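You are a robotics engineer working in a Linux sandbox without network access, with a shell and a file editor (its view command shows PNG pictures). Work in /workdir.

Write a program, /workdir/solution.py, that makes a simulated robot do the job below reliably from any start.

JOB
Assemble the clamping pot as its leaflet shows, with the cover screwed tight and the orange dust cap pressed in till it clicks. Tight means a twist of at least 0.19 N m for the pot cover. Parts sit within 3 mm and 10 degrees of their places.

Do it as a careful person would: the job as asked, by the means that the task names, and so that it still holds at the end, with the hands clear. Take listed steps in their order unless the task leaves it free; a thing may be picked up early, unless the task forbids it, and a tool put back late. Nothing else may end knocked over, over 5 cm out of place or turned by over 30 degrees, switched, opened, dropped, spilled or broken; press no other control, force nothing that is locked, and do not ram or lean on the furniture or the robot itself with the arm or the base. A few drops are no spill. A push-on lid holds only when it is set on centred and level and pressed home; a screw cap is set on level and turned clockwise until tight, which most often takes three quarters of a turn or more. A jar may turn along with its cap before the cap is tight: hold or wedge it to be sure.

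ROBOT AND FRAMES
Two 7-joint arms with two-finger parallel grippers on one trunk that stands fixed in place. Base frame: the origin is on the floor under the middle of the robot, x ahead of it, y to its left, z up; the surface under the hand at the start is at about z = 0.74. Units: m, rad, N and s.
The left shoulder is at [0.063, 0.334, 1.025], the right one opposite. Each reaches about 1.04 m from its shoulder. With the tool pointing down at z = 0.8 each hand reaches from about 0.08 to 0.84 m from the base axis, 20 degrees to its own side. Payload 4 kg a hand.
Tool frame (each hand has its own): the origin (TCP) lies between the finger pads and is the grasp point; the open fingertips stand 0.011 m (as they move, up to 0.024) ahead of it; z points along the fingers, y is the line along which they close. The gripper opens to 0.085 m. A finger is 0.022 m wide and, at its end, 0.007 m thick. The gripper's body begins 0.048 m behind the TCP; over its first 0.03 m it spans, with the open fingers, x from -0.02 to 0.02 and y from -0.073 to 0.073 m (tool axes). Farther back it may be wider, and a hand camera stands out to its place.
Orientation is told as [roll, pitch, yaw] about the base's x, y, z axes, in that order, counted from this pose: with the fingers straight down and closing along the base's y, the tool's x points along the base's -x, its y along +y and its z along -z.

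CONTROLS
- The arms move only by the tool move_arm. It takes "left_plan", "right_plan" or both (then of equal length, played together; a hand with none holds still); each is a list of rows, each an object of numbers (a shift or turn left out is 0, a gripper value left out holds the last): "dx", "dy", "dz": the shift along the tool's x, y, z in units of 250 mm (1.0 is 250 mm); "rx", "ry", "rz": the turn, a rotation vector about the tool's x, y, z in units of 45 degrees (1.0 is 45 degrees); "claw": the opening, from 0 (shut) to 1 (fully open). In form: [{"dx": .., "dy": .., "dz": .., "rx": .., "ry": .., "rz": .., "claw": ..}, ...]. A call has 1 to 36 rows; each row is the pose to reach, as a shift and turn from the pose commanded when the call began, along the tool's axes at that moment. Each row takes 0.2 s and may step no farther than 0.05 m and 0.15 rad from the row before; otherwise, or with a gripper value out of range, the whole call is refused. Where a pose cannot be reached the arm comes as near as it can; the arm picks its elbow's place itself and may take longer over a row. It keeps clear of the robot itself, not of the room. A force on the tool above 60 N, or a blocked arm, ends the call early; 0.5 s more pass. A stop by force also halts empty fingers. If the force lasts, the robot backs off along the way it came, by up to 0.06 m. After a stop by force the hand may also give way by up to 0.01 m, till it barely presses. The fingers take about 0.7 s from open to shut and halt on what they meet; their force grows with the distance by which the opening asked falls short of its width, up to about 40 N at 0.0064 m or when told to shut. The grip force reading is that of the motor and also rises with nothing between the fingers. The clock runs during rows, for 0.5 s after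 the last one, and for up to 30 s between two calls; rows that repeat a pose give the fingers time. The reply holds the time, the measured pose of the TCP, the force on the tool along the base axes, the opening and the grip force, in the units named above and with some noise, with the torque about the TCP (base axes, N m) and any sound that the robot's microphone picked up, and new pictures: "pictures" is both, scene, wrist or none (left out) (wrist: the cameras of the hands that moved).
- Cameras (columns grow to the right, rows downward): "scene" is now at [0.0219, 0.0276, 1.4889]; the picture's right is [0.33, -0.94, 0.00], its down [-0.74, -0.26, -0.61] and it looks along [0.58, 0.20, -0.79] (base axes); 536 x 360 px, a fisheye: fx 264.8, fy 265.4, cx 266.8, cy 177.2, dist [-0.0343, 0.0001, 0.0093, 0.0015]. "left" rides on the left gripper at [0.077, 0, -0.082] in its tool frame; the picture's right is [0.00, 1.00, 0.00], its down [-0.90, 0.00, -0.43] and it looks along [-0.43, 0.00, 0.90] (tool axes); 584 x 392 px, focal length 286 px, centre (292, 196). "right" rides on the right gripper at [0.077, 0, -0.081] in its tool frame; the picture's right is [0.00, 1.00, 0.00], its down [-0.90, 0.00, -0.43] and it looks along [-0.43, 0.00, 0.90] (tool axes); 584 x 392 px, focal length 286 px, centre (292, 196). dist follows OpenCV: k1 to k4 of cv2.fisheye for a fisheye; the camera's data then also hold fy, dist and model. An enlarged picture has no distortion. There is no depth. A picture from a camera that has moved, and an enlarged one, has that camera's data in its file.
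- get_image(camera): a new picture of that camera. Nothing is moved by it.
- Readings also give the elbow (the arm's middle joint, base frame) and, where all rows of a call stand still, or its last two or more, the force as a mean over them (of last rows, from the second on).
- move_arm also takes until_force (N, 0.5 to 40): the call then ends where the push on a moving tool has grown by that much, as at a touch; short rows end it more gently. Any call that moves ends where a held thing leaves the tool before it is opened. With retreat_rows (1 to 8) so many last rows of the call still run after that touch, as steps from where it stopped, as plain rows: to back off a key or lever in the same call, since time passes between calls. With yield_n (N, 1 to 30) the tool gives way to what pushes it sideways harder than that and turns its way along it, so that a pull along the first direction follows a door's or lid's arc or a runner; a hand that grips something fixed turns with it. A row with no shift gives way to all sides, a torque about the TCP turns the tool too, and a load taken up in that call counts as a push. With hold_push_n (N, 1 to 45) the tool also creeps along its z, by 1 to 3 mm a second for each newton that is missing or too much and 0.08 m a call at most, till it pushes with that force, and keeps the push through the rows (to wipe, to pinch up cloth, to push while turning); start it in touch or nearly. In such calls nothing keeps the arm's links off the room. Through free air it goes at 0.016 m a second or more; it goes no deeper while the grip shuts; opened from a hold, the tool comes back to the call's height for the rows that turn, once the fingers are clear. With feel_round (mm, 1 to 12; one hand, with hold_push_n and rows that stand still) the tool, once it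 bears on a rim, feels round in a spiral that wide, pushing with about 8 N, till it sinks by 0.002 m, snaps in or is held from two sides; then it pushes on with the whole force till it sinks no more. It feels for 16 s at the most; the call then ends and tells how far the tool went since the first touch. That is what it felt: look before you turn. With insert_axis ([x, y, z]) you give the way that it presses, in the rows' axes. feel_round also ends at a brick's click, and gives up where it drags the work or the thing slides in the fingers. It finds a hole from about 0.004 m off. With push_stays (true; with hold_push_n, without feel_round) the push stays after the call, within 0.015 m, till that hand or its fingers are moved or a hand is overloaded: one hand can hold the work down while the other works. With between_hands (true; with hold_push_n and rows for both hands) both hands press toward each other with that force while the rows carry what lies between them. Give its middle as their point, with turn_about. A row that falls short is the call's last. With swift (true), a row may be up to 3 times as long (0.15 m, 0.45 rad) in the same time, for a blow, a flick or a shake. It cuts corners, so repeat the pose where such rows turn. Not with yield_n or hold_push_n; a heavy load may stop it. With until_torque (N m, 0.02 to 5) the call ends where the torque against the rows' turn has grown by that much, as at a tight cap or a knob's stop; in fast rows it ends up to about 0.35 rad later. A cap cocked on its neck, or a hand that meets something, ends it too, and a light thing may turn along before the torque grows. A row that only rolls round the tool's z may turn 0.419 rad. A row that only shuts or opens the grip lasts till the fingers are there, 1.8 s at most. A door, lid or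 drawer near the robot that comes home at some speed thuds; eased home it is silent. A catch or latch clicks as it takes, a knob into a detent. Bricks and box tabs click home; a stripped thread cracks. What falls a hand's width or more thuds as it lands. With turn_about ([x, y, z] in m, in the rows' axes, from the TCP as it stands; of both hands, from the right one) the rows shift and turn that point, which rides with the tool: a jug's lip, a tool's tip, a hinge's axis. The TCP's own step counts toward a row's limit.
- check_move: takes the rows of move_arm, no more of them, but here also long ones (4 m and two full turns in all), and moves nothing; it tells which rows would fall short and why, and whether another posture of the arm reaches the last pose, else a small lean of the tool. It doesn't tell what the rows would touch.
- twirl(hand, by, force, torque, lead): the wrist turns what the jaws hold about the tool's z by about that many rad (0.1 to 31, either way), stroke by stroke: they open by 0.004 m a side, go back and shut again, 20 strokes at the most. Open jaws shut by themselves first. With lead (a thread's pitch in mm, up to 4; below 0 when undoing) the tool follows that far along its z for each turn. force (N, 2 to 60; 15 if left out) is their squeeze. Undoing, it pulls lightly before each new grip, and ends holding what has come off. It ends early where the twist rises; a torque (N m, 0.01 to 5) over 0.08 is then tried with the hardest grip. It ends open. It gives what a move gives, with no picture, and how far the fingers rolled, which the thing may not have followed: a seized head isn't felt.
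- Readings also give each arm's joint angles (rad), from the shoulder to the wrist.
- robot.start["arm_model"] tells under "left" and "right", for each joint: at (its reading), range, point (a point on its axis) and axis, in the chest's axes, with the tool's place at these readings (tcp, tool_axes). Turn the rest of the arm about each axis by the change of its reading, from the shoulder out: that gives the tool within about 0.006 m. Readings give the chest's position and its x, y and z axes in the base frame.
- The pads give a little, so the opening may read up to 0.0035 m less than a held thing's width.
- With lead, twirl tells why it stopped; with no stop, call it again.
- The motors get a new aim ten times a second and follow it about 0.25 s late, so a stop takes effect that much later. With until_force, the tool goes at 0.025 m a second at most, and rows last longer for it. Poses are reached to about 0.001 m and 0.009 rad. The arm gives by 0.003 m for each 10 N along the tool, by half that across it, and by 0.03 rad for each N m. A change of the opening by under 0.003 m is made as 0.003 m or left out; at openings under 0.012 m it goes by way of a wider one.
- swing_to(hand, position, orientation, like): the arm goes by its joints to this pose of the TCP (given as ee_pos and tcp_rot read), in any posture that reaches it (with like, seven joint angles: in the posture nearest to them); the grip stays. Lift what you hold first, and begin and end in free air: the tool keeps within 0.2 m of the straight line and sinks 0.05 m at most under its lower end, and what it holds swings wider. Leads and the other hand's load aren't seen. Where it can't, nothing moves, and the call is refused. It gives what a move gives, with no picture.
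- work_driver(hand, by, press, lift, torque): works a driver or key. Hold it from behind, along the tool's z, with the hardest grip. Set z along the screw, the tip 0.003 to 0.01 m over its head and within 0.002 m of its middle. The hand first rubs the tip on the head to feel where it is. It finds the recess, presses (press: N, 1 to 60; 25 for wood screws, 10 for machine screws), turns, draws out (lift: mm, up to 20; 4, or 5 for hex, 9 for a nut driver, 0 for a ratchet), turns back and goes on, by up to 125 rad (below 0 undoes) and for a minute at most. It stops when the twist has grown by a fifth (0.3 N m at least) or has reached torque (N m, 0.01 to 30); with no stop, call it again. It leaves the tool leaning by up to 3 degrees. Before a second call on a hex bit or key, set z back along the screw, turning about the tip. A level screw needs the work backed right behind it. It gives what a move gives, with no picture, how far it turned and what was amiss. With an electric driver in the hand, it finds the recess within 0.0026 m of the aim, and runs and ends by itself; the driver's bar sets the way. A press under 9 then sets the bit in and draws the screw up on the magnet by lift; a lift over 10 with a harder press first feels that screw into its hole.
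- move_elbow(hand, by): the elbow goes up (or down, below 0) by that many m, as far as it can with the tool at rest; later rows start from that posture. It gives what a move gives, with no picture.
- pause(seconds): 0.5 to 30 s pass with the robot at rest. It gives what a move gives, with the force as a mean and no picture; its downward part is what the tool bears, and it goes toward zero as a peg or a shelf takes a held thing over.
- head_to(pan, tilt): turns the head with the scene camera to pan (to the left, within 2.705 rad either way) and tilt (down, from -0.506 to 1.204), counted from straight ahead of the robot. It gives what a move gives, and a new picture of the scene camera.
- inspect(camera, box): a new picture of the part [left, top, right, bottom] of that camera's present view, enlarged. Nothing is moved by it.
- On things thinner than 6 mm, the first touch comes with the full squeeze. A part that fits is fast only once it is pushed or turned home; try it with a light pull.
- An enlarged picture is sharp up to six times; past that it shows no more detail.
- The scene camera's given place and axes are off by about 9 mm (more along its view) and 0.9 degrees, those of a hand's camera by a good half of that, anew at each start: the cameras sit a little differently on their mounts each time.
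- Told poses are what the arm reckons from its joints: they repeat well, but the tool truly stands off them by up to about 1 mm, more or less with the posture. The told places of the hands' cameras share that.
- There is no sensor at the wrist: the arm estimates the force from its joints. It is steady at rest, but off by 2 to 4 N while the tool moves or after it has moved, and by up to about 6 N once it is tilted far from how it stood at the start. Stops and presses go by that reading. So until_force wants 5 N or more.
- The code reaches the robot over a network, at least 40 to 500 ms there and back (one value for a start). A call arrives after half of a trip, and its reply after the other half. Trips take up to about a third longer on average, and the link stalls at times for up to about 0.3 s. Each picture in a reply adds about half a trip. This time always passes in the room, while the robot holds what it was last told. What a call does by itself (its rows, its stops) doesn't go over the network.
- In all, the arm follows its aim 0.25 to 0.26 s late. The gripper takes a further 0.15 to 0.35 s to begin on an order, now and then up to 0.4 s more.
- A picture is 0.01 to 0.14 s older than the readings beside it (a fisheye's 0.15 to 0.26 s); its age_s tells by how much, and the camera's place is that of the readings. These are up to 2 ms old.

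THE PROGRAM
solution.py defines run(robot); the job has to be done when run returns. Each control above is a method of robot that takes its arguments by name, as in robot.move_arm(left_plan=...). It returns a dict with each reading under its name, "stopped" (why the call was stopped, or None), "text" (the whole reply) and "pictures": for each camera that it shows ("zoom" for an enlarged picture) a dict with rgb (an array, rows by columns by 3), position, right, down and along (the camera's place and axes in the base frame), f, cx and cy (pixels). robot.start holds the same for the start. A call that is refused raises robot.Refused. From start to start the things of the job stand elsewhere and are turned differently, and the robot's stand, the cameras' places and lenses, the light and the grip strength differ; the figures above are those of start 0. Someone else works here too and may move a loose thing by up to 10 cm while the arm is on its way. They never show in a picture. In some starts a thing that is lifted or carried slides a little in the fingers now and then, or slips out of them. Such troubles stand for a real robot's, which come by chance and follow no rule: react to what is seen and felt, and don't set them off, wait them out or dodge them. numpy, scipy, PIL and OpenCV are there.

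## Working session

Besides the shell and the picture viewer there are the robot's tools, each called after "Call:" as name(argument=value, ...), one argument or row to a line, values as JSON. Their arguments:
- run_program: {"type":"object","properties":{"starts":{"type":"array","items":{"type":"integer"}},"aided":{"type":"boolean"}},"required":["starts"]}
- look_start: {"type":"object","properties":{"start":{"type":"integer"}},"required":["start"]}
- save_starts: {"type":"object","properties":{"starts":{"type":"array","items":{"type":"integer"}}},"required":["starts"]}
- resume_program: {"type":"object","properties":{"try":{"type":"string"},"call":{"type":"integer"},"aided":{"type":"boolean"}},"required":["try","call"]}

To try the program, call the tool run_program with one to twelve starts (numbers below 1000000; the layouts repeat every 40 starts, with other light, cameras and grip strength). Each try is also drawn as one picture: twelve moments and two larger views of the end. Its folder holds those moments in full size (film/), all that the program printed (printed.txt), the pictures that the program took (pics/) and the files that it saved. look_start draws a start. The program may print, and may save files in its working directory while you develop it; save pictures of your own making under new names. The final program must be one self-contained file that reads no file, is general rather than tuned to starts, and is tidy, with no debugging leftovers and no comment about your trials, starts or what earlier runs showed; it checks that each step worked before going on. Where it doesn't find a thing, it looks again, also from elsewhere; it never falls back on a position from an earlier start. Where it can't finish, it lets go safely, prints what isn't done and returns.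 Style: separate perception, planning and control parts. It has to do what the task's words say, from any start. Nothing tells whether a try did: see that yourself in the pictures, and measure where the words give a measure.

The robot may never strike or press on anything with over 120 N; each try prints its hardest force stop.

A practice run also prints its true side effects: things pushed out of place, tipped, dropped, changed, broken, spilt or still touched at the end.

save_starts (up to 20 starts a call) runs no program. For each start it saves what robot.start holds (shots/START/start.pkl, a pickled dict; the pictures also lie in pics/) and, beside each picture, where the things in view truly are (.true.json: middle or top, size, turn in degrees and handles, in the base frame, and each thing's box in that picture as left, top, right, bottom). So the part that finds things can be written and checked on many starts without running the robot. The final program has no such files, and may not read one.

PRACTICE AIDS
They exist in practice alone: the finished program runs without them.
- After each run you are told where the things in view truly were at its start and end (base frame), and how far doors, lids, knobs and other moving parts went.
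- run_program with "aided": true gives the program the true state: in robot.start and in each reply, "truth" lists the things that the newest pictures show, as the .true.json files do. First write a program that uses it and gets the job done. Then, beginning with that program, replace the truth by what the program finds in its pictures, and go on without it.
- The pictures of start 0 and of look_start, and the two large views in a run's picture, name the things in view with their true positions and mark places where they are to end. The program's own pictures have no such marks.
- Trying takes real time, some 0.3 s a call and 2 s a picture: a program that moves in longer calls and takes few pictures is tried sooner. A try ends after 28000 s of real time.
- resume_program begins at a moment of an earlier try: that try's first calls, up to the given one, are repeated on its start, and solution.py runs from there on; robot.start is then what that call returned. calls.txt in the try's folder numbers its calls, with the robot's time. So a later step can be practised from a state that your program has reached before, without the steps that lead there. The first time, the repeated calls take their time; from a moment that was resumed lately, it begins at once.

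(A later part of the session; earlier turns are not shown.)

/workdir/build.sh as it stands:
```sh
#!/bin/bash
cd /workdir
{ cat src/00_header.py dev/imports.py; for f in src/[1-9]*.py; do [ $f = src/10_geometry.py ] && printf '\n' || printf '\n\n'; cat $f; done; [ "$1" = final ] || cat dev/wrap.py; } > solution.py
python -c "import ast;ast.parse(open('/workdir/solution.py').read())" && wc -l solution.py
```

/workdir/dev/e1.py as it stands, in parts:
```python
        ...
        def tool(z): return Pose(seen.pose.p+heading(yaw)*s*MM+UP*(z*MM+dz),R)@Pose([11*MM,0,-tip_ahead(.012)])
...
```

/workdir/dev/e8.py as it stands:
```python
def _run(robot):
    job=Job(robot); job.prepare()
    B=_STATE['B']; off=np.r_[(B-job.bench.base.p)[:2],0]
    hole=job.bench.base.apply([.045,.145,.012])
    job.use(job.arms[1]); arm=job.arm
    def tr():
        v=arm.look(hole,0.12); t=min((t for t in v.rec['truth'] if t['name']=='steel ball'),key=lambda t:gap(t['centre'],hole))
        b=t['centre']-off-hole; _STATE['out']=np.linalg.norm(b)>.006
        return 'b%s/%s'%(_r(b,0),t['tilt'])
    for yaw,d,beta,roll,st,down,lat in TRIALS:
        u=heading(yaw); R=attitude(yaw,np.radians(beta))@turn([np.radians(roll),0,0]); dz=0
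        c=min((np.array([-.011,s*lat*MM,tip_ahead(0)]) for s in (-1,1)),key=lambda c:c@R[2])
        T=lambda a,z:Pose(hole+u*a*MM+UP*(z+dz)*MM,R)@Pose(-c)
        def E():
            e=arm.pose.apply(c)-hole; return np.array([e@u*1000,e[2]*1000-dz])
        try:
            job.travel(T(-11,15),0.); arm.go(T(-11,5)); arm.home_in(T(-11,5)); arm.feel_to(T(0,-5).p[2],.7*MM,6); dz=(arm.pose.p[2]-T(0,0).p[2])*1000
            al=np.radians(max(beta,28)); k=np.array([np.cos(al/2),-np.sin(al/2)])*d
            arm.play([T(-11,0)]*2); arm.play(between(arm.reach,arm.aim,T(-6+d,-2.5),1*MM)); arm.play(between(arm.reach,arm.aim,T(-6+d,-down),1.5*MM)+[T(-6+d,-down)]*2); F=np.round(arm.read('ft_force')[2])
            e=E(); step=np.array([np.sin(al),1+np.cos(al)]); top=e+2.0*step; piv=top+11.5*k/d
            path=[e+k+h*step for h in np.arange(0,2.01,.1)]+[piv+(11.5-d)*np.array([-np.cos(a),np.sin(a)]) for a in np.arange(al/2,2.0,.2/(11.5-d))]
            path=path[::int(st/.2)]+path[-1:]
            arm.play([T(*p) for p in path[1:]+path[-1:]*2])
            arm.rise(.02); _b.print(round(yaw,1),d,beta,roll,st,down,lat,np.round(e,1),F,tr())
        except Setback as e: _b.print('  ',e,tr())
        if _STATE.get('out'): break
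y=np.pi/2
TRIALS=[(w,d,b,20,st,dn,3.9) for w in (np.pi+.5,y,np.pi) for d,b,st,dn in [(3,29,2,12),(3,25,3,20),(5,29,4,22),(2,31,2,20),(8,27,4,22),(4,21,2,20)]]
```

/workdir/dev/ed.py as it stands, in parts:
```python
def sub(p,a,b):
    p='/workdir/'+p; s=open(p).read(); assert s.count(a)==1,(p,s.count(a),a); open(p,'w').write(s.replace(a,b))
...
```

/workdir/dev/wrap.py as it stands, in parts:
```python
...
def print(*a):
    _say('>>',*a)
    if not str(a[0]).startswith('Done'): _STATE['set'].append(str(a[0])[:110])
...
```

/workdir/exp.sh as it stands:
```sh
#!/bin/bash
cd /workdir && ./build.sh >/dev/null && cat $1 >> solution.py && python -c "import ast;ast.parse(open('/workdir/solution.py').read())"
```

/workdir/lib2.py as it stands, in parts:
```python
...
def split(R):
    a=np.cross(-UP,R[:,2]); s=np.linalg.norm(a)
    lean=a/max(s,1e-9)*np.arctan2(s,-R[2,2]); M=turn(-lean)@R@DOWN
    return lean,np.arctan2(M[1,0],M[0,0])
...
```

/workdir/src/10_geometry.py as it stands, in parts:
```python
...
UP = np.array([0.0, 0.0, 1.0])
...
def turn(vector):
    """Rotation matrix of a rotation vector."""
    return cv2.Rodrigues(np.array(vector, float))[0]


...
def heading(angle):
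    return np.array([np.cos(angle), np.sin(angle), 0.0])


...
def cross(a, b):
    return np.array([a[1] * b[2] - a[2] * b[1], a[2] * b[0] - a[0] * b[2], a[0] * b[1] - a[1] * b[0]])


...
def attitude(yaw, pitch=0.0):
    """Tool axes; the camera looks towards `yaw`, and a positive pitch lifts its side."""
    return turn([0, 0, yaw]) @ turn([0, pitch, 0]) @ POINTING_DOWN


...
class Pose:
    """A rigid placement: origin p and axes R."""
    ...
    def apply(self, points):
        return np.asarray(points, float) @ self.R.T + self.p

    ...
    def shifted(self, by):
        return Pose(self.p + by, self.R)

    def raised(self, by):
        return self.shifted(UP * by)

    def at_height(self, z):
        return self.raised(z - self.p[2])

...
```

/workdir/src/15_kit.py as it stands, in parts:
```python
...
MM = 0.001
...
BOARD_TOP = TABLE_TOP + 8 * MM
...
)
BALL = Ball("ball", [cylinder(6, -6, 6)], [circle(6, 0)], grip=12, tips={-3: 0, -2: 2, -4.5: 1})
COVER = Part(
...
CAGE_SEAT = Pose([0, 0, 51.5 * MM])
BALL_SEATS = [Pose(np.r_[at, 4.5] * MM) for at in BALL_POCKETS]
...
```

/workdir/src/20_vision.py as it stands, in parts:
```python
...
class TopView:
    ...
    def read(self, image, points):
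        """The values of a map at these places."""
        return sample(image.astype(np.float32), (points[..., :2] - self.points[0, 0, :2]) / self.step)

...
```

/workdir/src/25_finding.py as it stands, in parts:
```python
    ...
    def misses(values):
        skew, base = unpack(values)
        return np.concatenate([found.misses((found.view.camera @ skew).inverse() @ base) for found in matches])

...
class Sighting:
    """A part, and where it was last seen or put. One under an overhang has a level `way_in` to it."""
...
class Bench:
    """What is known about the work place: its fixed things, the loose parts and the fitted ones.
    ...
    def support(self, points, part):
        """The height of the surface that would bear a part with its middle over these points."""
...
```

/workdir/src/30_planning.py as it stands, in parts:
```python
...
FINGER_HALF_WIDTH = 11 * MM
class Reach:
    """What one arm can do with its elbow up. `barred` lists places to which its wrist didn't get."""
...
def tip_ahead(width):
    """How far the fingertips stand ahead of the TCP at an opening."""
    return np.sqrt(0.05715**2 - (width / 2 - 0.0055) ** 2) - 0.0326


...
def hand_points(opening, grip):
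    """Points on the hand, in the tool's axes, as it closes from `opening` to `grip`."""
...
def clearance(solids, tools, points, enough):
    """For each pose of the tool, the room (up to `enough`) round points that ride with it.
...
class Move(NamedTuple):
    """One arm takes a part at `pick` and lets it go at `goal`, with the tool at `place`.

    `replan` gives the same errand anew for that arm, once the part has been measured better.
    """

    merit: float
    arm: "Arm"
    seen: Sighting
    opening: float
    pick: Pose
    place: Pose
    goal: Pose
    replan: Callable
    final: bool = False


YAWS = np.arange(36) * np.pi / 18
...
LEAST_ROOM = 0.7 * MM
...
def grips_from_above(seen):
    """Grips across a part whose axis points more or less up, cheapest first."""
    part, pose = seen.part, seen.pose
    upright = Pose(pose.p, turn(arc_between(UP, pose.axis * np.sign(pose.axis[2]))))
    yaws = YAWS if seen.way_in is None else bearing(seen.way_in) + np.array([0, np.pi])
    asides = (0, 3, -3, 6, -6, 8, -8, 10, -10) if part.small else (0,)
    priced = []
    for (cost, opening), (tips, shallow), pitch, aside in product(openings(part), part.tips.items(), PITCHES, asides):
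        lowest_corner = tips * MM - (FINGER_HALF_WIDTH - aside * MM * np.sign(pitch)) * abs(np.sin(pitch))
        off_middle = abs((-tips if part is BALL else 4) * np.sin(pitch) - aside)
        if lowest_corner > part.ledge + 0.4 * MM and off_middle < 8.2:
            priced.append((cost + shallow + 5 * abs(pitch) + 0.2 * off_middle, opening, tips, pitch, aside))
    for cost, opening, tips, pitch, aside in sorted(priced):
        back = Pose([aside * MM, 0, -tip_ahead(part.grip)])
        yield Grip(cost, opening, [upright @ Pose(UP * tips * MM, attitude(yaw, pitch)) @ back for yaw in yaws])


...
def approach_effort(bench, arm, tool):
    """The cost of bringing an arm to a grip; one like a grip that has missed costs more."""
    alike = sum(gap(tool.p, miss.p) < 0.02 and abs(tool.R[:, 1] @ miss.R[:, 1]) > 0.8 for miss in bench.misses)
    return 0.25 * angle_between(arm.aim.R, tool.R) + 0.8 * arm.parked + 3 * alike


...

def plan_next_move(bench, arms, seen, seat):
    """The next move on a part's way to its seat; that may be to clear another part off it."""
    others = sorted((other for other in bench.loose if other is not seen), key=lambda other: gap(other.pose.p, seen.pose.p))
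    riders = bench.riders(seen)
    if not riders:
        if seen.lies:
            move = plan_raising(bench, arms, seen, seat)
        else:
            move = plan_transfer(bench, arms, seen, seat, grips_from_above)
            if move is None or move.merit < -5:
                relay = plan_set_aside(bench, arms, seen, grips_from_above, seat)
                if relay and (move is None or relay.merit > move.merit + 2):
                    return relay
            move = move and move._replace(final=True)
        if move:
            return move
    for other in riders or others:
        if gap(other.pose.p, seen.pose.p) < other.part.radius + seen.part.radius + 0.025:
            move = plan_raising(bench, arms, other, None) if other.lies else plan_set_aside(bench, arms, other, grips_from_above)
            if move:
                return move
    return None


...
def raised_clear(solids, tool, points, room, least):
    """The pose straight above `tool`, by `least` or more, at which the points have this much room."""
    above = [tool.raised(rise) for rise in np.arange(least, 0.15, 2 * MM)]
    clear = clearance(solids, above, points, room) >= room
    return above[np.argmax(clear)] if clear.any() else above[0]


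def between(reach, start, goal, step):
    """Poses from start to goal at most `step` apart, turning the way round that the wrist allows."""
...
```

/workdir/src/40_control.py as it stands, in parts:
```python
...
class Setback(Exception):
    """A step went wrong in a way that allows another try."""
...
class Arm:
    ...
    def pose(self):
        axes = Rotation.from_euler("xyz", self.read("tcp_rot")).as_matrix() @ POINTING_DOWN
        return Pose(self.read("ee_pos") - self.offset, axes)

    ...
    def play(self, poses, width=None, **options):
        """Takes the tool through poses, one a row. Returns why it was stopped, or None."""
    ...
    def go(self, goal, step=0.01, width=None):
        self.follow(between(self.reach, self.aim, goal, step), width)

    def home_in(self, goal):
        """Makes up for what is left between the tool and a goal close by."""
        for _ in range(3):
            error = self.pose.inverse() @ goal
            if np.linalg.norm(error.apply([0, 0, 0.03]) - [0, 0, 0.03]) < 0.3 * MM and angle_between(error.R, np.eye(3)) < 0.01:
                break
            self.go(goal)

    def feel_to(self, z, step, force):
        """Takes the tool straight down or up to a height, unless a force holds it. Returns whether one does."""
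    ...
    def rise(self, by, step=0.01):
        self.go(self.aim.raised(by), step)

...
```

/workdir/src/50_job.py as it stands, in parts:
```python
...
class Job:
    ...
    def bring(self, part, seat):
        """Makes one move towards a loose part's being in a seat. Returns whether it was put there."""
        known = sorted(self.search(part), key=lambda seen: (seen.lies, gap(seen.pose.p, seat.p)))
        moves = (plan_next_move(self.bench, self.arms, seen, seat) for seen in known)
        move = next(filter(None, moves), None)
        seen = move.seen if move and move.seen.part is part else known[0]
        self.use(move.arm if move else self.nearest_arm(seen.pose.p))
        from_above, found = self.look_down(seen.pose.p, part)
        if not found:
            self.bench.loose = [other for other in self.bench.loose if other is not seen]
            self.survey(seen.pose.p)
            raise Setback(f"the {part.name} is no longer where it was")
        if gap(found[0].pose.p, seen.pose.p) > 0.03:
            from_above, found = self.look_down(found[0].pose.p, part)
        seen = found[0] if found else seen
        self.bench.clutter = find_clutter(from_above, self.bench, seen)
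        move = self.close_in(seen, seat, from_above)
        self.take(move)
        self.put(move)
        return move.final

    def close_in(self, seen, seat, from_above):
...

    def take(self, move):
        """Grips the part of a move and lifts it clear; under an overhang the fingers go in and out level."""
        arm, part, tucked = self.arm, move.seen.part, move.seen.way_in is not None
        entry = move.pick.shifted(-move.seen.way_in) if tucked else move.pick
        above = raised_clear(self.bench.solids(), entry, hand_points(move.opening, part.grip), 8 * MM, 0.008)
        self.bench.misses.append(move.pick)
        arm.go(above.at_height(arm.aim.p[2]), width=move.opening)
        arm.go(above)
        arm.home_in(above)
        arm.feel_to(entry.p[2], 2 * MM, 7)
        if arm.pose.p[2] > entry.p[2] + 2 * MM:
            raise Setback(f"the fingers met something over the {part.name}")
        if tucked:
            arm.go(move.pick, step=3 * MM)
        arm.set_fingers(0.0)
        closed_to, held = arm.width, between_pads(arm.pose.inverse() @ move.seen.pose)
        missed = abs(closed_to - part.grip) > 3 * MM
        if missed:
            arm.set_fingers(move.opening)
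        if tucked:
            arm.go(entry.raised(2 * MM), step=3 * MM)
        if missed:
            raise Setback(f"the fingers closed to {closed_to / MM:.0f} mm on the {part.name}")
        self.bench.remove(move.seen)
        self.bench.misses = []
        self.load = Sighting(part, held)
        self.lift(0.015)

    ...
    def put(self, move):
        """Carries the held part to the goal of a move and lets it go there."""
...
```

Call:
run_program(
  starts=[45],
  aided=true,
)

```text
start 45: the program ran to its end; ended at 346 s after 159 calls; force stops 0; side effects: pot board is still touched; cp ball1 is still touched; picture: runs/043_start45/film.png
truly, at the start (base frame, m): die spring middle [0.71, 0.141, 0.759], turned -52.0 degrees; die spring middle [0.605, 0.046, 0.759], turned -162.0 degrees; die spring middle [0.453, 0.234, 0.759], turned -136.0 degrees; die spring middle [0.681, 0.228, 0.759], turned -12.0 degrees; pot piston middle [0.518, 0.242, 0.756], turned 111.0 degrees; ball cage middle [0.492, 0.093, 0.753], turned 120.0 degrees; steel ball middle [0.666, 0.284, 0.754], turned -82.0 degrees; steel ball middle [0.644, 0.116, 0.758], turned -12.0 degrees; steel ball middle [0.592, 0.096, 0.754], turned -111.0 degrees; pot cover middle [0.619, -0.309, 0.783], turned 115.0 degrees; dust cap middle [0.548, -0.189, 0.761], turned -108.0 degrees; sliding jaw middle [0.66, 0.478, 0.751], turned 92.0 degrees; fixed jaw middle [0.66, 0.542, 0.751], turned 92.0 degrees; clamping knob middle [0.747, 0.458, 0.758], turned -90.0 degrees; pot kit board middle [0.57, -0.03, 0.75], turned -90.0 degrees; clamping pot base middle [0.6, -0.03, 0.772], turned -90.0 degrees
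truly, at the end (base frame, m): die spring middle [0.71, 0.141, 0.759], turned -52.0 degrees; die spring middle [0.605, 0.046, 0.759], turned -162.0 degrees; die spring middle [0.453, 0.234, 0.759], turned -136.0 degrees; die spring middle [0.681, 0.228, 0.759], turned -12.0 degrees; pot piston middle [0.519, 0.242, 0.756], turned 111.0 degrees; ball cage middle [0.493, 0.093, 0.753], turned 120.0 degrees; steel ball middle [0.667, 0.284, 0.754], turned -83.0 degrees; steel ball middle [0.645, 0.115, 0.758], turned -167.0 degrees; steel ball middle [0.592, 0.096, 0.754], turned -111.0 degrees; pot cover middle [0.619, -0.309, 0.783], turned 115.0 degrees; dust cap middle [0.549, -0.189, 0.761], turned -108.0 degrees; clamping pot base middle [0.6, -0.03, 0.772], turned -90.0 degrees; pot kit board middle [0.57, -0.03, 0.75], turned -90.0 degrees; towel middle [0.846, 0.195, 0.759], its own corners [[0.829, 0.186, 0.741], [0.787, 0.111, 0.752], [0.896, 0.11, 0.741], [0.931, 0.313, 0.741]], 25% lying open; leaflet middle [0.868, -0.147, 0.873], turned -91.0 degrees; clamping knob middle [0.747, 0.458, 0.758], turned -90.0 degrees
3.6 3 29 20 2 12 3.9 [-5.  -1.5] 17.0 b[-1.0, 0.0, -2.0]/75
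   the left arm fell short b[-1.0, -1.0, -2.0]/74
   the left arm fell short b[-1.0, -1.0, -2.0]/75
   the left arm fell short b[-1.0, -1.0, -2.0]/71
   the left arm fell short b[-1.0, 0.0, -2.0]/75
   the left arm fell short b[-1.0, -1.0, -2.0]/73
   the left arm fell short b[-0.0, 0.0, -2.0]/147
   the left arm fell short b[-0.0, 1.0, -2.0]/146
   the left arm fell short b[-0.0, 1.0, -2.0]/146
   the left arm fell short b[-0.0, 1.0, -2.0]/132
   the left arm fell short b[-0.0, 1.0, -2.0]/129
   the left arm fell short b[-0.0, 1.0, -2.0]/127
   the left arm fell short b[1.0, 0.0, -2.0]/105
   the left arm fell short b[-0.0, 0.0, -2.0]/104
   the left arm fell short b[-0.0, 0.0, -2.0]/101
   the left arm fell short b[-0.0, 0.0, -2.0]/102
   the left arm fell short b[-0.0, 0.0, -2.0]/101
   the left arm fell short b[-0.0, 0.0, -2.0]/101
clean
```

```bash
cd /workdir; sed -i 's/+\[T(-6+d,-down)\]\*2)/+[T(-6+d,-down)]*2,swift=False)/' dev/e8.py; ./exp.sh dev/e8.py
```

```text
(no output)
```

Call:
run_program(
  starts=[45],
  aided=true,
)

```text
start 45: the program ran to its end; ended at 571 s after 261 calls; force stops 0; side effects: none; picture: runs/044_start45/film.png
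truly, at the start (base frame, m): die spring middle [0.71, 0.141, 0.759], turned -52.0 degrees; die spring middle [0.605, 0.046, 0.759], turned -162.0 degrees; die spring middle [0.453, 0.234, 0.759], turned -136.0 degrees; die spring middle [0.681, 0.228, 0.759], turned -12.0 degrees; pot piston middle [0.518, 0.242, 0.756], turned 111.0 degrees; ball cage middle [0.492, 0.093, 0.753], turned 120.0 degrees; steel ball middle [0.666, 0.284, 0.754], turned -82.0 degrees; steel ball middle [0.644, 0.116, 0.758], turned -12.0 degrees; steel ball middle [0.592, 0.096, 0.754], turned -111.0 degrees; pot cover middle [0.619, -0.309, 0.783], turned 115.0 degrees; dust cap middle [0.548, -0.189, 0.761], turned -108.0 degrees; sliding jaw middle [0.66, 0.478, 0.751], turned 92.0 degrees; fixed jaw middle [0.66, 0.542, 0.751], turned 92.0 degrees; clamping knob middle [0.747, 0.458, 0.758], turned -90.0 degrees; pot kit board middle [0.57, -0.03, 0.75], turned -90.0 degrees; clamping pot base middle [0.6, -0.03, 0.772], turned -90.0 degrees
truly, at the end (base frame, m): die spring middle [0.71, 0.141, 0.759], turned -52.0 degrees; die spring middle [0.605, 0.046, 0.759], turned -162.0 degrees; die spring middle [0.453, 0.234, 0.759], turned -136.0 degrees; die spring middle [0.681, 0.228, 0.759], turned -12.0 degrees; pot piston middle [0.518, 0.242, 0.756], turned 111.0 degrees; ball cage middle [0.493, 0.093, 0.753], turned 120.0 degrees; steel ball middle [0.666, 0.284, 0.754], turned -83.0 degrees; steel ball middle [0.645, 0.115, 0.758], turned 134.0 degrees; steel ball middle [0.592, 0.096, 0.754], turned -111.0 degrees; pot cover middle [0.619, -0.309, 0.783], turned 115.0 degrees; dust cap middle [0.549, -0.189, 0.761], turned -108.0 degrees; clamping pot base middle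 [0.6, -0.03, 0.772], turned -90.0 degrees; pot kit board middle [0.57, -0.03, 0.75], turned -90.0 degrees; towel middle [0.846, 0.195, 0.759], its own corners [[0.829, 0.186, 0.741], [0.787, 0.111, 0.752], [0.896, 0.11, 0.741], [0.931, 0.313, 0.741]], 25% lying open; leaflet middle [0.868, -0.147, 0.873], turned -91.0 degrees; clamping knob middle [0.747, 0.458, 0.758], turned -90.0 degrees
3.6 3 29 20 2 12 3.9 [-4.5 -1. ] 17.0 b[-1.0, 0.0, -2.0]/76
3.6 3 25 20 3 20 3.9 [-4.4 -1.1] 30.0 b[-0.0, -1.0, -2.0]/103
3.6 5 29 20 4 22 3.9 [-4.2 -1.3] 34.0 b[-0.0, 0.0, -2.0]/136
3.6 2 31 20 2 20 3.9 [-5.4 -0.9] 30.0 b[-1.0, 0.0, -2.0]/139
3.6 8 27 20 4 22 3.9 [-4.  -1.2] 31.0 b[-0.0, 0.0, -2.0]/103
3.6 4 21 20 2 20 3.9 [-3.8 -1.2] 28.0 b[-0.0, 0.0, -2.0]/66
1.6 3 29 20 2 12 3.9 [-7.1 -1. ] 20.0 b[-0.0, 0.0, -2.0]/76
1.6 3 25 20 3 20 3.9 [-6.9 -1.3] 32.0 b[-0.0, 0.0, -2.0]/91
1.6 5 29 20 4 22 3.9 [-7.2 -1.9] 34.0 b[1.0, 0.0, -2.0]/103
1.6 2 31 20 2 20 3.9 [-7.5 -1.3] 35.0 b[1.0, -1.0, -2.0]/105
1.6 8 27 20 4 22 3.9 [-7.2 -1.1] 34.0 b[1.0, -1.0, -2.0]/95
1.6 4 21 20 2 20 3.9 [-6.7 -1.3] 33.0 b[1.0, 0.0, -2.0]/80
3.1 3 29 20 2 12 3.9 [-5.5 -1.5] 19.0 b[-0.0, 0.0, -2.0]/48
3.1 3 25 20 3 20 3.9 [-5.2 -1.4] 31.0 b[-0.0, -1.0, -2.0]/22
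3.1 5 29 20 4 22 3.9 [-5.2 -0.9] 32.0 b[-0.0, 0.0, -2.0]/34
3.1 2 31 20 2 20 3.9 [-5.8 -0.9] 32.0 b[-0.0, 0.0, -2.0]/66
3.1 8 27 20 4 22 3.9 [-5.6 -1.3] 33.0 b[1.0, 0.0, -2.0]/92
3.1 4 21 20 2 20 3.9 [-4.7 -1.4] 28.0 b[-0.0, 0.0, -2.0]/132
clean
```

```bash
cd /workdir; python - <<'E'
s=open('dev/e8.py').read()
s=s.replace("            arm.play([T(*p) for p in path[1:]+path[-1:]*2])\n","""            arm.play([T(*p) for p in path[:1]*2]); _b.print(tr(),np.round(E(),1),end=' | ')
            for p in path[4:19]:
                arm.play([T(*p)]); t=tr(); F_=np.array(arm.read('ft_force')); L=(arm.pose.apply(c)-hole)@cross(UP,u)*1000
                _b.print(t[1:].replace('.0','').replace(' ',''),'%.1f,%.1f,%.1f'%(*E(),L),'F%.0f,%.0f'%(F_@u,F_[2]),end=' | ')
                if F_@u>-1.5: break
""")
s=s[:s.index("TRIALS=[")]+"TRIALS=[(y,4,26,20,.4,10,3.9),(y,4,26,20,.4,10,4.6),(y,4,26,10,.4,10,3.2)]\n"
open('dev/e10.py','w').write(s)
E
./exp.sh dev/e10.py
```

```text
(no output)
```

Call:
run_program(
  starts=[5],
  aided=true,
)

```text
start 5: the program ran to its end; ended at 191 s after 145 calls; force stops 0; side effects: none; picture: runs/045_start5/film.png
truly, at the start (base frame, m): die spring middle [0.71, 0.141, 0.759], turned -52.0 degrees; die spring middle [0.605, 0.046, 0.759], turned -162.0 degrees; die spring middle [0.453, 0.234, 0.759], turned -136.0 degrees; die spring middle [0.681, 0.228, 0.759], turned -12.0 degrees; pot piston middle [0.518, 0.242, 0.756], turned 111.0 degrees; ball cage middle [0.492, 0.093, 0.753], turned 120.0 degrees; steel ball middle [0.666, 0.284, 0.754], turned -82.0 degrees; steel ball middle [0.644, 0.116, 0.758], turned -12.0 degrees; steel ball middle [0.592, 0.096, 0.754], turned -111.0 degrees; pot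 cover middle [0.619, -0.309, 0.783], turned 115.0 degrees; dust cap middle [0.548, -0.189, 0.761], turned -108.0 degrees; clamping pot base middle [0.6, -0.03, 0.772], turned -90.0 degrees; pot kit board middle [0.57, -0.03, 0.75], turned -90.0 degrees; sliding jaw middle [0.66, 0.478, 0.751], turned 92.0 degrees
truly, at the end (base frame, m): die spring middle [0.71, 0.141, 0.759], turned -52.0 degrees; die spring middle [0.605, 0.046, 0.759], turned -162.0 degrees; die spring middle [0.453, 0.234, 0.759], turned -136.0 degrees; die spring middle [0.681, 0.228, 0.759], turned -12.0 degrees; pot piston middle [0.518, 0.242, 0.756], turned 111.0 degrees; ball cage middle [0.492, 0.094, 0.753], turned 120.0 degrees; steel ball middle [0.666, 0.284, 0.754], turned -82.0 degrees; steel ball middle [0.645, 0.116, 0.758], turned 23.0 degrees; steel ball middle [0.592, 0.096, 0.754], turned -111.0 degrees; pot cover middle [0.619, -0.309, 0.783], turned 115.0 degrees; dust cap middle [0.548, -0.189, 0.761], turned -108.0 degrees; clamping pot base middle [0.6, -0.03, 0.772], turned -90.0 degrees; pot kit board middle [0.57, -0.03, 0.75], turned -90.0 degrees; towel middle [0.846, 0.195, 0.759], its own corners [[0.829, 0.186, 0.741], [0.787, 0.111, 0.752], [0.896, 0.11, 0.741], [0.931, 0.313, 0.741]], 25% lying open; leaflet middle [0.868, -0.147, 0.873], turned -91.0 degrees; clamping knob middle [0.747, 0.458, 0.758], turned -90.0 degrees
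b[-0.0, 1.0, -2.0]/32 [-6.3 -0.8] | [-0,1,-2]/31 -6.0,-0.1,0.5 F-7,-0 | [-0,1,-2]/31 -6.0,-0.2,0.4 F-7,-0 | [-0,1,-1]/32 -5.7,0.7,0.9 F-7,1 | [-0,1,-1]/32 -5.7,0.9,0.9 F-6,1 | [-0,1,-1]/32 -5.5,1.1,0.9 F-6,1 | [-0,1,-1]/33 -5.2,2.0,0.9 F-7,1 | [-0,1,-2]/41 -4.9,2.4,1.1 F-5,2 | [-0,1,-2]/42 -3.5,2.3,1.4 F-4,2 | [-0,1,-2]/48 -2.9,2.7,1.7 F-3,1 | [-0,1,-2]/49 -2.7,2.8,1.7 F-3,1 | [-0,1,-2]/54 -1.7,3.1,1.3 F-3,1 | [-0,0,-2]/46 -1.6,3.3,1.3 F-1,-1 | 1.6 4 26 20 0.4 10 3.9 [-6.3 -1. ] 14.0 b[-0.0, 0.0, -2.0]/46
b[-0.0, 1.0, -2.0]/53 [-6.  -0.9] | [-0,1,-2]/58 -5.7,-0.2,0.7 F-8,0 | [-0,1,-2]/58 -5.6,-0.1,0.7 F-8,0 | [-0,1,-1]/62 -5.3,0.6,0.9 F-7,0 | [-0,1,-1]/63 -5.2,0.7,0.9 F-7,0 | [-0,1,-1]/67 -5.2,1.7,1.1 F-6,0 | [-0,1,-1]/67 -5.2,1.7,1.1 F-7,0 | [-0,1,-1]/71 -5.1,2.7,0.6 F-7,0 | [-0,1,-1]/71 -5.1,2.7,0.5 F-7,1 | [-0,1,-2]/92 -0.1,3.9,0.1 F-3,0 | [-0,1,-2]/92 -0.2,3.8,0.1 F-3,0 | [-0,1,-2]/92 -0.1,3.8,0.1 F-3,0 | [-0,1,-2]/92 0.4,3.8,0.3 F-1,-1 | 1.6 4 26 20 0.4 10 4.6 [-6.1 -1. ] 14.0 b[-0.0, 1.0, -2.0]/91
b[-0.0, 1.0, -2.0]/93 [-5.7 -0.9] | [-0,1,-2]/95 -5.6,-0.4,0.9 F-6,0 | [-0,1,-2]/96 -5.7,-0.3,1.0 F-6,0 | [-0,1,-2]/101 -5.2,0.6,1.1 F-6,0 | [-0,1,-1]/103 -5.4,0.9,1.5 F-7,-0 | [-0,1,-1]/105 -5.1,1.4,1.1 F-6,-1 | [-0,1,-1]/105 -5.1,1.4,1.1 F-6,-1 | [-0,1,-1]/106 -5.1,1.6,1.2 F-6,-1 | [-0,1,-2]/129 -3.0,2.8,0.7 F-5,-0 | [-0,1,-2]/130 -2.0,3.2,0.7 F-5,-1 | [-0,1,-2]/131 -0.5,3.6,0.8 F-3,1 | [-0,1,-2]/131 -0.4,3.6,0.5 F-1,1 | 1.6 4 26 10 0.4 10 3.2 [-5.8 -1. ] 13.0 b[-0.0, 1.0, -2.0]/131
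clean
```

```bash
cd /workdir; python - <<'E'
s=open('dev/e8.py').read()
s=s[:s.index("TRIALS=[")]+"TRIALS=[(w,3,b,20,2,10,l) for w,b in [(y,24),(y,29),(np.pi+.5,27),(2.4,27),(2.0,27)] for l in (4.6,5.2,5.8,6.4)]\n"
s=s.replace("_b.print(round(yaw,1),d,beta,roll,st,down,lat,np.round(e,1),F,tr())","t=tr(); _b.print(t if _STATE['out'] else t.split('/')[1],end=' ')")
open('dev/e8.py','w').write(s)
E
./exp.sh dev/e8.py
```

```text
(no output)
```

Call:
run_program(
  starts=[5],
  aided=true,
)

```text
start 5: the program ran to its end; ended at 465 s after 239 calls; force stops 0; side effects: none; picture: runs/046_start5/film.png
truly, at the start (base frame, m): die spring middle [0.71, 0.141, 0.759], turned -52.0 degrees; die spring middle [0.605, 0.046, 0.759], turned -162.0 degrees; die spring middle [0.453, 0.234, 0.759], turned -136.0 degrees; die spring middle [0.681, 0.228, 0.759], turned -12.0 degrees; pot piston middle [0.518, 0.242, 0.756], turned 111.0 degrees; ball cage middle [0.492, 0.093, 0.753], turned 120.0 degrees; steel ball middle [0.666, 0.284, 0.754], turned -82.0 degrees; steel ball middle [0.644, 0.116, 0.758], turned -12.0 degrees; steel ball middle [0.592, 0.096, 0.754], turned -111.0 degrees; pot cover middle [0.619, -0.309, 0.783], turned 115.0 degrees; dust cap middle [0.548, -0.189, 0.761], turned -108.0 degrees; clamping pot base middle [0.6, -0.03, 0.772], turned -90.0 degrees; pot kit board middle [0.57, -0.03, 0.75], turned -90.0 degrees; sliding jaw middle [0.66, 0.478, 0.751], turned 92.0 degrees
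truly, at the end (base frame, m): die spring middle [0.71, 0.141, 0.759], turned -52.0 degrees; die spring middle [0.605, 0.046, 0.759], turned -162.0 degrees; die spring middle [0.453, 0.234, 0.759], turned -136.0 degrees; die spring middle [0.681, 0.228, 0.759], turned -12.0 degrees; pot piston middle [0.518, 0.242, 0.756], turned 111.0 degrees; ball cage middle [0.492, 0.093, 0.753], turned 120.0 degrees; steel ball middle [0.666, 0.284, 0.754], turned -82.0 degrees; steel ball middle [0.644, 0.116, 0.758], turned -148.0 degrees; steel ball middle [0.592, 0.096, 0.754], turned -111.0 degrees; pot cover middle [0.619, -0.309, 0.783], turned 115.0 degrees; dust cap middle [0.548, -0.189, 0.761], turned -108.0 degrees; clamping pot base middle [0.6, -0.03, 0.772], turned -90.0 degrees; pot kit board middle [0.57, -0.03, 0.75], turned -90.0 degrees; towel middle [0.846, 0.195, 0.759], its own corners [[0.829, 0.186, 0.741], [0.787, 0.111, 0.752], [0.896, 0.11, 0.741], [0.931, 0.313, 0.741]], 25% lying open; leaflet middle [0.868, -0.147, 0.873], turned -91.0 degrees; clamping knob middle [0.747, 0.458, 0.758], turned -90.0 degrees
41 64 103 153 149 119 75 39 68 109 143 141 87 44 10 39    the left arm fell short b[-1.0, 1.0, -2.0]/39
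   the left arm fell short b[-1.0, 1.0, -2.0]/39
   the left arm fell short b[-1.0, 1.0, -2.0]/39
   the left arm fell short b[-1.0, 1.0, -2.0]/39
clean
```

```bash
cd /workdir; python - <<'E'
s=open('dev/e8.py').read()
s=s.replace("            arm.play([T(*p) for p in path[1:]+path[-1:]*2])\n","""            arm.play([T(*(e+k))]*2); g=e+k+st[0]*np.array([np.cos(np.radians(st[1])),np.sin(np.radians(st[1]))])
            arm.play([T(*g)]*3,swift=True)
""")
s=s[:s.index("TRIALS=[")]+"TRIALS=[(w,d,27,20,(L,el),10,4.9) for w in (y,np.pi+.4) for d,L,el in [(3,40,70),(3,40,55),(1.5,40,60),(3,100,75),(3,100,60),(1.5,100,50),(6,100,80),(6,100,65),(2,100,40)]]\n"
s=s.replace("t if _STATE['out']","(yaw,d,st,t) if _STATE['out']")
open('dev/e11.py','w').write(s)
E
./exp.sh dev/e11.py
```

```text
(no output)
```

Call:
run_program(
  starts=[5],
  aided=true,
)

```text
start 5: the program ran to its end; ended at 112 s after 45 calls; force stops 0; side effects: pot board is still touched; cp ball1 is still touched; picture: runs/047_start5/film.png
truly, at the start (base frame, m): die spring middle [0.71, 0.141, 0.759], turned -52.0 degrees; die spring middle [0.605, 0.046, 0.759], turned -162.0 degrees; die spring middle [0.453, 0.234, 0.759], turned -136.0 degrees; die spring middle [0.681, 0.228, 0.759], turned -12.0 degrees; pot piston middle [0.518, 0.242, 0.756], turned 111.0 degrees; ball cage middle [0.492, 0.093, 0.753], turned 120.0 degrees; steel ball middle [0.666, 0.284, 0.754], turned -82.0 degrees; steel ball middle [0.644, 0.116, 0.758], turned -12.0 degrees; steel ball middle [0.592, 0.096, 0.754], turned -111.0 degrees; pot cover middle [0.619, -0.309, 0.783], turned 115.0 degrees; dust cap middle [0.548, -0.189, 0.761], turned -108.0 degrees; clamping pot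 base middle [0.6, -0.03, 0.772], turned -90.0 degrees; pot kit board middle [0.57, -0.03, 0.75], turned -90.0 degrees; sliding jaw middle [0.66, 0.478, 0.751], turned 92.0 degrees
truly, at the end (base frame, m): die spring middle [0.71, 0.141, 0.759], turned -52.0 degrees; die spring middle [0.605, 0.046, 0.759], turned -162.0 degrees; die spring middle [0.453, 0.234, 0.759], turned -136.0 degrees; die spring middle [0.681, 0.228, 0.759], turned -12.0 degrees; pot piston middle [0.518, 0.242, 0.756], turned 111.0 degrees; ball cage middle [0.492, 0.093, 0.753], turned 120.0 degrees; steel ball middle [0.666, 0.284, 0.754], turned -83.0 degrees; steel ball middle [0.645, 0.116, 0.758], turned -10.0 degrees; steel ball middle [0.592, 0.096, 0.754], turned -111.0 degrees; pot cover middle [0.619, -0.309, 0.783], turned 115.0 degrees; dust cap middle [0.548, -0.189, 0.761], turned -108.0 degrees; clamping pot base middle [0.6, -0.03, 0.772], turned -90.0 degrees; pot kit board middle [0.57, -0.03, 0.75], turned -90.0 degrees; towel middle [0.846, 0.195, 0.759], its own corners [[0.829, 0.186, 0.741], [0.787, 0.111, 0.752], [0.896, 0.11, 0.741], [0.931, 0.313, 0.741]], 25% lying open; leaflet middle [0.868, -0.147, 0.873], turned -91.0 degrees; clamping knob middle [0.747, 0.458, 0.758], turned -90.0 degrees
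CRASH eback (most recent call last):
  File "solution.py", line 2039, in run
    try: _run(_Robot(robot))
         ~~~~^^^^^^^^^^^^^^^
  File "solution.py", line 2065, in _run
    path=path[::int(st/.2)]+path[-1:]
                    ~~^~~
TypeError: unsupported operand type(s) for /: 'tuple' and 'float'
```

```bash
cd /workdir; sed -i '/path=path\[::int/d' dev/e11.py; ./exp.sh dev/e11.py
```

```text
(no output)
```

Call:
run_program(
  starts=[5],
  aided=true,
)

```text
start 5: the program ran to its end; ended at 501 s after 284 calls; force stops 0; side effects: none; picture: runs/048_start5/film.png
truly, at the start (base frame, m): die spring middle [0.71, 0.141, 0.759], turned -52.0 degrees; die spring middle [0.605, 0.046, 0.759], turned -162.0 degrees; die spring middle [0.453, 0.234, 0.759], turned -136.0 degrees; die spring middle [0.681, 0.228, 0.759], turned -12.0 degrees; pot piston middle [0.518, 0.242, 0.756], turned 111.0 degrees; ball cage middle [0.492, 0.093, 0.753], turned 120.0 degrees; steel ball middle [0.666, 0.284, 0.754], turned -82.0 degrees; steel ball middle [0.644, 0.116, 0.758], turned -12.0 degrees; steel ball middle [0.592, 0.096, 0.754], turned -111.0 degrees; pot cover middle [0.619, -0.309, 0.783], turned 115.0 degrees; dust cap middle [0.548, -0.189, 0.761], turned -108.0 degrees; clamping pot base middle [0.6, -0.03, 0.772], turned -90.0 degrees; pot kit board middle [0.57, -0.03, 0.75], turned -90.0 degrees; sliding jaw middle [0.66, 0.478, 0.751], turned 92.0 degrees
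truly, at the end (base frame, m): die spring middle [0.71, 0.141, 0.759], turned -52.0 degrees; die spring middle [0.605, 0.046, 0.759], turned -162.0 degrees; die spring middle [0.453, 0.234, 0.759], turned -136.0 degrees; die spring middle [0.681, 0.228, 0.759], turned -12.0 degrees; pot piston middle [0.518, 0.242, 0.756], turned 111.0 degrees; ball cage middle [0.492, 0.093, 0.753], turned 120.0 degrees; steel ball middle [0.666, 0.284, 0.754], turned -82.0 degrees; steel ball middle [0.644, 0.115, 0.758], turned -11.0 degrees; steel ball middle [0.592, 0.096, 0.754], turned -111.0 degrees; pot cover middle [0.619, -0.309, 0.783], turned 115.0 degrees; dust cap middle [0.548, -0.189, 0.761], turned -108.0 degrees; pot kit board middle [0.57, -0.03, 0.75], turned -90.0 degrees; clamping pot base middle [0.6, -0.03, 0.772], turned -90.0 degrees; towel middle [0.846, 0.195, 0.759], its own corners [[0.829, 0.186, 0.741], [0.787, 0.111, 0.752], [0.896, 0.11, 0.741], [0.931, 0.313, 0.741]], 25% lying open; leaflet middle [0.868, -0.147, 0.873], turned -91.0 degrees; sliding jaw middle [0.66, 0.478, 0.751], turned 92.0 degrees
49 101 153 170 176 116 55 46 59 81 91 102 143 166 145 116 84 57 clean
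```

```bash
cd /workdir; cat dev/ed.py; python - <<'E'
import sys; sys.path.insert(0,'dev')
from ed import *
sub(P,'''        off_middle = abs((-tips if part is BALL else 4) * np.sin(pitch) - aside)
        if lowest_corner > part.ledge + 0.4 * MM and off_middle < 8.2:
''','''        off_middle = abs((-tips if part is BALL else 4) * np.sin(pitch) - aside)
        deep_enough = part is not BALL or -tips * np.cos(pitch) > 2.4
        if lowest_corner > part.ledge + 0.4 * MM and off_middle < 8.2 and deep_enough:
''')
sub(K,"tips={-3: 0, -2: 2, -4.5: 1}","tips={-3: 0, -4.5: 1}")
sub(P,'''    """One arm takes a part at `pick` and lets it go at `goal`, with the tool at `place`.

    `replan`''','''    """One arm takes a part at `pick` and lets it go at `goal`, with the tool at `place`.

    With no `opening`, the shut fingers push the part there instead.
    `replan`''')
sub(P,'''def plan_next_move(bench, arms, seen, seat):''','''def plan_push(bench, arms, seen):
    """A move that pushes a small part that is hemmed in along a free lane into the open, or None."""
    part, solids, best = seen.part, bench.solids(without=seen), None
    level = bench.support(seen.pose.p, part)
    for yaw in bench.base.yaw + YAWS:
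        lane = seen.pose.p + np.arange(0, 0.14, 5 * MM)[:, None] * heading(yaw)
        room = np.min([solid.aside(lane) for solid in solids if solid.high > level + 2 * MM], axis=0) - part.radius
        lane = lane[: np.argmax(room > 0.016) + 1]
        if len(lane) < 2 or room[: len(lane)].min() < -1.5 * MM or bench.support(lane[-1], part) != level:
            continue
        behind = part.half_height + FINGER_HALF_WIDTH + 5 * MM
        for arm, aside, tips in product(arms, (0, 2, -2, 4, -4), (-3, -1, 1)):
            hand = Pose(turn(UP * yaw) @ [-behind, aside * MM, tips * MM + tip_ahead(0.0)], attitude(yaw + np.pi))
            tools = [hand.shifted(point) for point in lane]
            free = clearance(solids, tools, hand_points(0.0, 0.0), 3 * MM).min()
            strain = max(arm.reach.strain(tools[0]), arm.reach.strain(tools[-1]))
            merit = free / MM - strain - approach_effort(bench, arm, tools[0]) - 0.1 * (len(lane) + abs(aside) + tips)
            if free > LEAST_ROOM and np.isfinite(merit) and (best is None or merit > best.merit):
                replan = partial(plan_push, bench, [arm], seen)
                best = Move(merit, arm, seen, 0.0, tools[0], tools[-1], Pose(lane[-1], seen.pose.R), replan)
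    return best


def plan_next_move(bench, arms, seen, seat):''')
sub(P,'''            move = move and move._replace(final=True)
        if move:
            return move
''','''            move = move and move._replace(final=True)
        if (seen.part is BALL or seen.part.small and seen.lies) and (move is None or move.merit < -9):
            move = plan_push(bench, arms, seen) or move
        if move:
            return move
''')
sub(J,'''        self.take(move)
        self.put(move)
        return move.final
''','''        if move.opening:
            self.take(move)
            self.put(move)
        else:
            self.push(move)
        return move.final
''')
a,b=open(J).read().split("    def take(self, move):")
old=b[:b.index("        if tucked:\n            arm.go(move.pick")]
sub(J,"    def take(self, move):"+old,'''    def descend(self, move, tool):
        """Brings the fingers, opened for a move, down to a pose beside its part."""
        arm, part = self.arm, move.seen.part
        above = raised_clear(self.bench.solids(), tool, hand_points(move.opening, part.grip), 8 * MM, 0.008)
        self.bench.misses.append(move.pick)
        arm.go(above.at_height(arm.aim.p[2]), width=move.opening)
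        arm.go(above)
        arm.home_in(above)
        arm.feel_to(tool.p[2], 2 * MM, 7)
        if arm.pose.p[2] > tool.p[2] + 2 * MM:
            raise Setback(f"the fingers met something over the {part.name}")

    def push(self, move):
        """Slowly pushes the part of a move ahead of the shut fingertips."""
        arm = self.arm
        self.descend(move, move.pick)
        blocked = arm.play(between(arm.reach, arm.aim, move.place, 3 * MM), until_force=10)
        move.seen.pose = move.goal.shifted((arm.pose.p - move.place.p) * [1, 1, 0])
        if blocked:
            raise Setback(f"the {move.seen.part.name} can't be pushed on")
        arm.rise(0.03)

    def take(self, move):
        """Grips the part of a move and lifts it clear; under an overhang the fingers go in and out level."""
        arm, part, tucked = self.arm, move.seen.part, move.seen.way_in is not None
        entry = move.pick.shifted(-move.seen.way_in) if tucked else move.pick
        self.descend(move, entry)
''')
E
./build.sh; cat > dev/t_push.py <<'E'
import sys,time; sys.path.insert(0,'/workdir/dev')
from rv import *
class A:
    def __init__(s,sign): s.reach=Reach(np.array([.063,.334*sign,1.025])); s.parked=True; s.side=sign; s.aim=Pose([.4,.3*sign,1],attitude(np.pi))
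arms=[A(-1),A(1)]
for bx,by in [(.55,-.08),(.7,.02),(.7,-.18)]:
  for x,y in [(21,188),(14.2,260),(18,215),(22,160),(68.5,200),(-24.3,200),(61.2,0)]:
    b=Bench(Pose([bx,by,BOARD_TOP]),[]); s=Sighting(BALL,Pose(b.base.apply([x*MM,y*MM,.006]))); b.loose=[s]; t=time.time()
    m=plan_next_move(b,arms,s,b.base@CAGE_SEAT@BALL_SEATS[0].raised(.005))
    print(bx,by,x,y,m and (m.arm.side,round(m.merit,1),round(m.opening*1000),m.final,np.round((m.pick.p-b.base.p)*1000),round(np.degrees(m.pick.tilt)),np.round((m.goal.p-b.base.p)*1000)),'%.1fs'%(time.time()-t))
E
python dev/t_push.py
```

```text
def sub(p,a,b):
    p='/workdir/'+p; s=open(p).read(); assert s.count(a)==1,(p,s.count(a),a); open(p,'w').write(s.replace(a,b))
def cut(p,a,z,b):
    """replace from the start of a up to (not including) z; z=None: to the end"""
    p='/workdir/'+p; s=open(p).read(); assert s.count(a)==1,(p,s.count(a),a); i=s.index(a); j=len(s) if z is None else s.index(z,i+1)
    open(p,'w').write(s[:i]+b+s[j:])
G,K,V,F,P,C,J,W='src/10_geometry.py','src/15_kit.py','src/20_vision.py','src/25_finding.py','src/30_planning.py','src/40_control.py','src/50_job.py','dev/wrap.py'
2087 solution.py
0.55 -0.08 21 188 (1, np.float64(-2.3), 0, False, array([ 19., 210.,  31.]), 0, array([ 21., 103.,   6.])) 8.0s
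0.55 -0.08 14.2 260 (1, np.float64(-1.4), 0, False, array([ 18., 238.,  31.]), 0, array([ 14., 320.,   6.])) 7.1s
0.55 -0.08 18 215 (1, np.float64(-1.6), 0, False, array([ 18., 237.,  31.]), 0, array([ 18., 105.,   6.])) 8.3s
0.55 -0.08 22 160 (1, np.float64(-0.9), 0, False, array([ 18., 182.,  31.]), 0, array([ 22., 100.,   6.])) 8.9s
0.55 -0.08 68.5 200 (1, np.float64(-3.1), 22, True, array([ 77., 200.,  28.]), 0, array([20.,  0., 61.])) 0.4s
0.55 -0.08 -24.3 200 (1, np.float64(-3.2), 22, True, array([-32., 200.,  28.]), 0, array([20.,  0., 61.])) 0.6s
0.55 -0.08 61.2 0 (-1, np.float64(-3.2), 22, True, array([69.,  0., 28.]), 0, array([20.,  0., 61.])) 0.5s
0.7 0.02 21 188 (1, np.float64(-2.6), 0, False, array([ 19., 210.,  29.]), 0, array([ 21., 103.,   6.])) 7.2s
0.7 0.02 14.2 260 (1, np.float64(-1.3), 0, False, array([ 18., 238.,  31.]), 0, array([ 14., 320.,   6.])) 6.9s
0.7 0.02 18 215 (1, np.float64(-1.7), 0, False, array([ 18., 193.,  31.]), 0, array([ 18., 320.,   6.])) 7.0s
0.7 0.02 22 160 (1, np.float64(-1.3), 0, False, array([ 18., 182.,  31.]), 0, array([ 22., 100.,   6.])) 6.8s
0.7 0.02 68.5 200 (1, np.float64(-5.6), 22, True, array([ 73., 200.,  28.]), 9, array([20.,  0., 61.])) 1.8s
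0.7 0.02 -24.3 200 (1, np.float64(-3.1), 22, False, array([-32., 200.,  28.]), 0, array([-130.,   80.,    6.])) 1.8s
0.7 0.02 61.2 0 (1, np.float64(-9.0), 22, True, array([60.,  0., 28.]), 26, array([20.,  0., 61.])) 2.3s
0.7 -0.18 21 188 None 6.2s
0.7 -0.18 14.2 260 None 6.5s
0.7 -0.18 18 215 None 6.0s
0.7 -0.18 22 160 None 6.0s
0.7 -0.18 68.5 200 (-1, np.float64(-8.6), 22, True, array([ 67., 200.,  28.]), 26, array([20.,  0., 61.])) 1.6s
0.7 -0.18 -24.3 200 (-1, np.float64(-4.0), 22, True, array([-32., 200.,  28.]), 0, array([20.,  0., 61.])) 0.6s
0.7 -0.18 61.2 0 (-1, np.float64(-5.1), 22, True, array([65.,  0., 28.]), 9, array([20.,  0., 61.])) 1.4s
```

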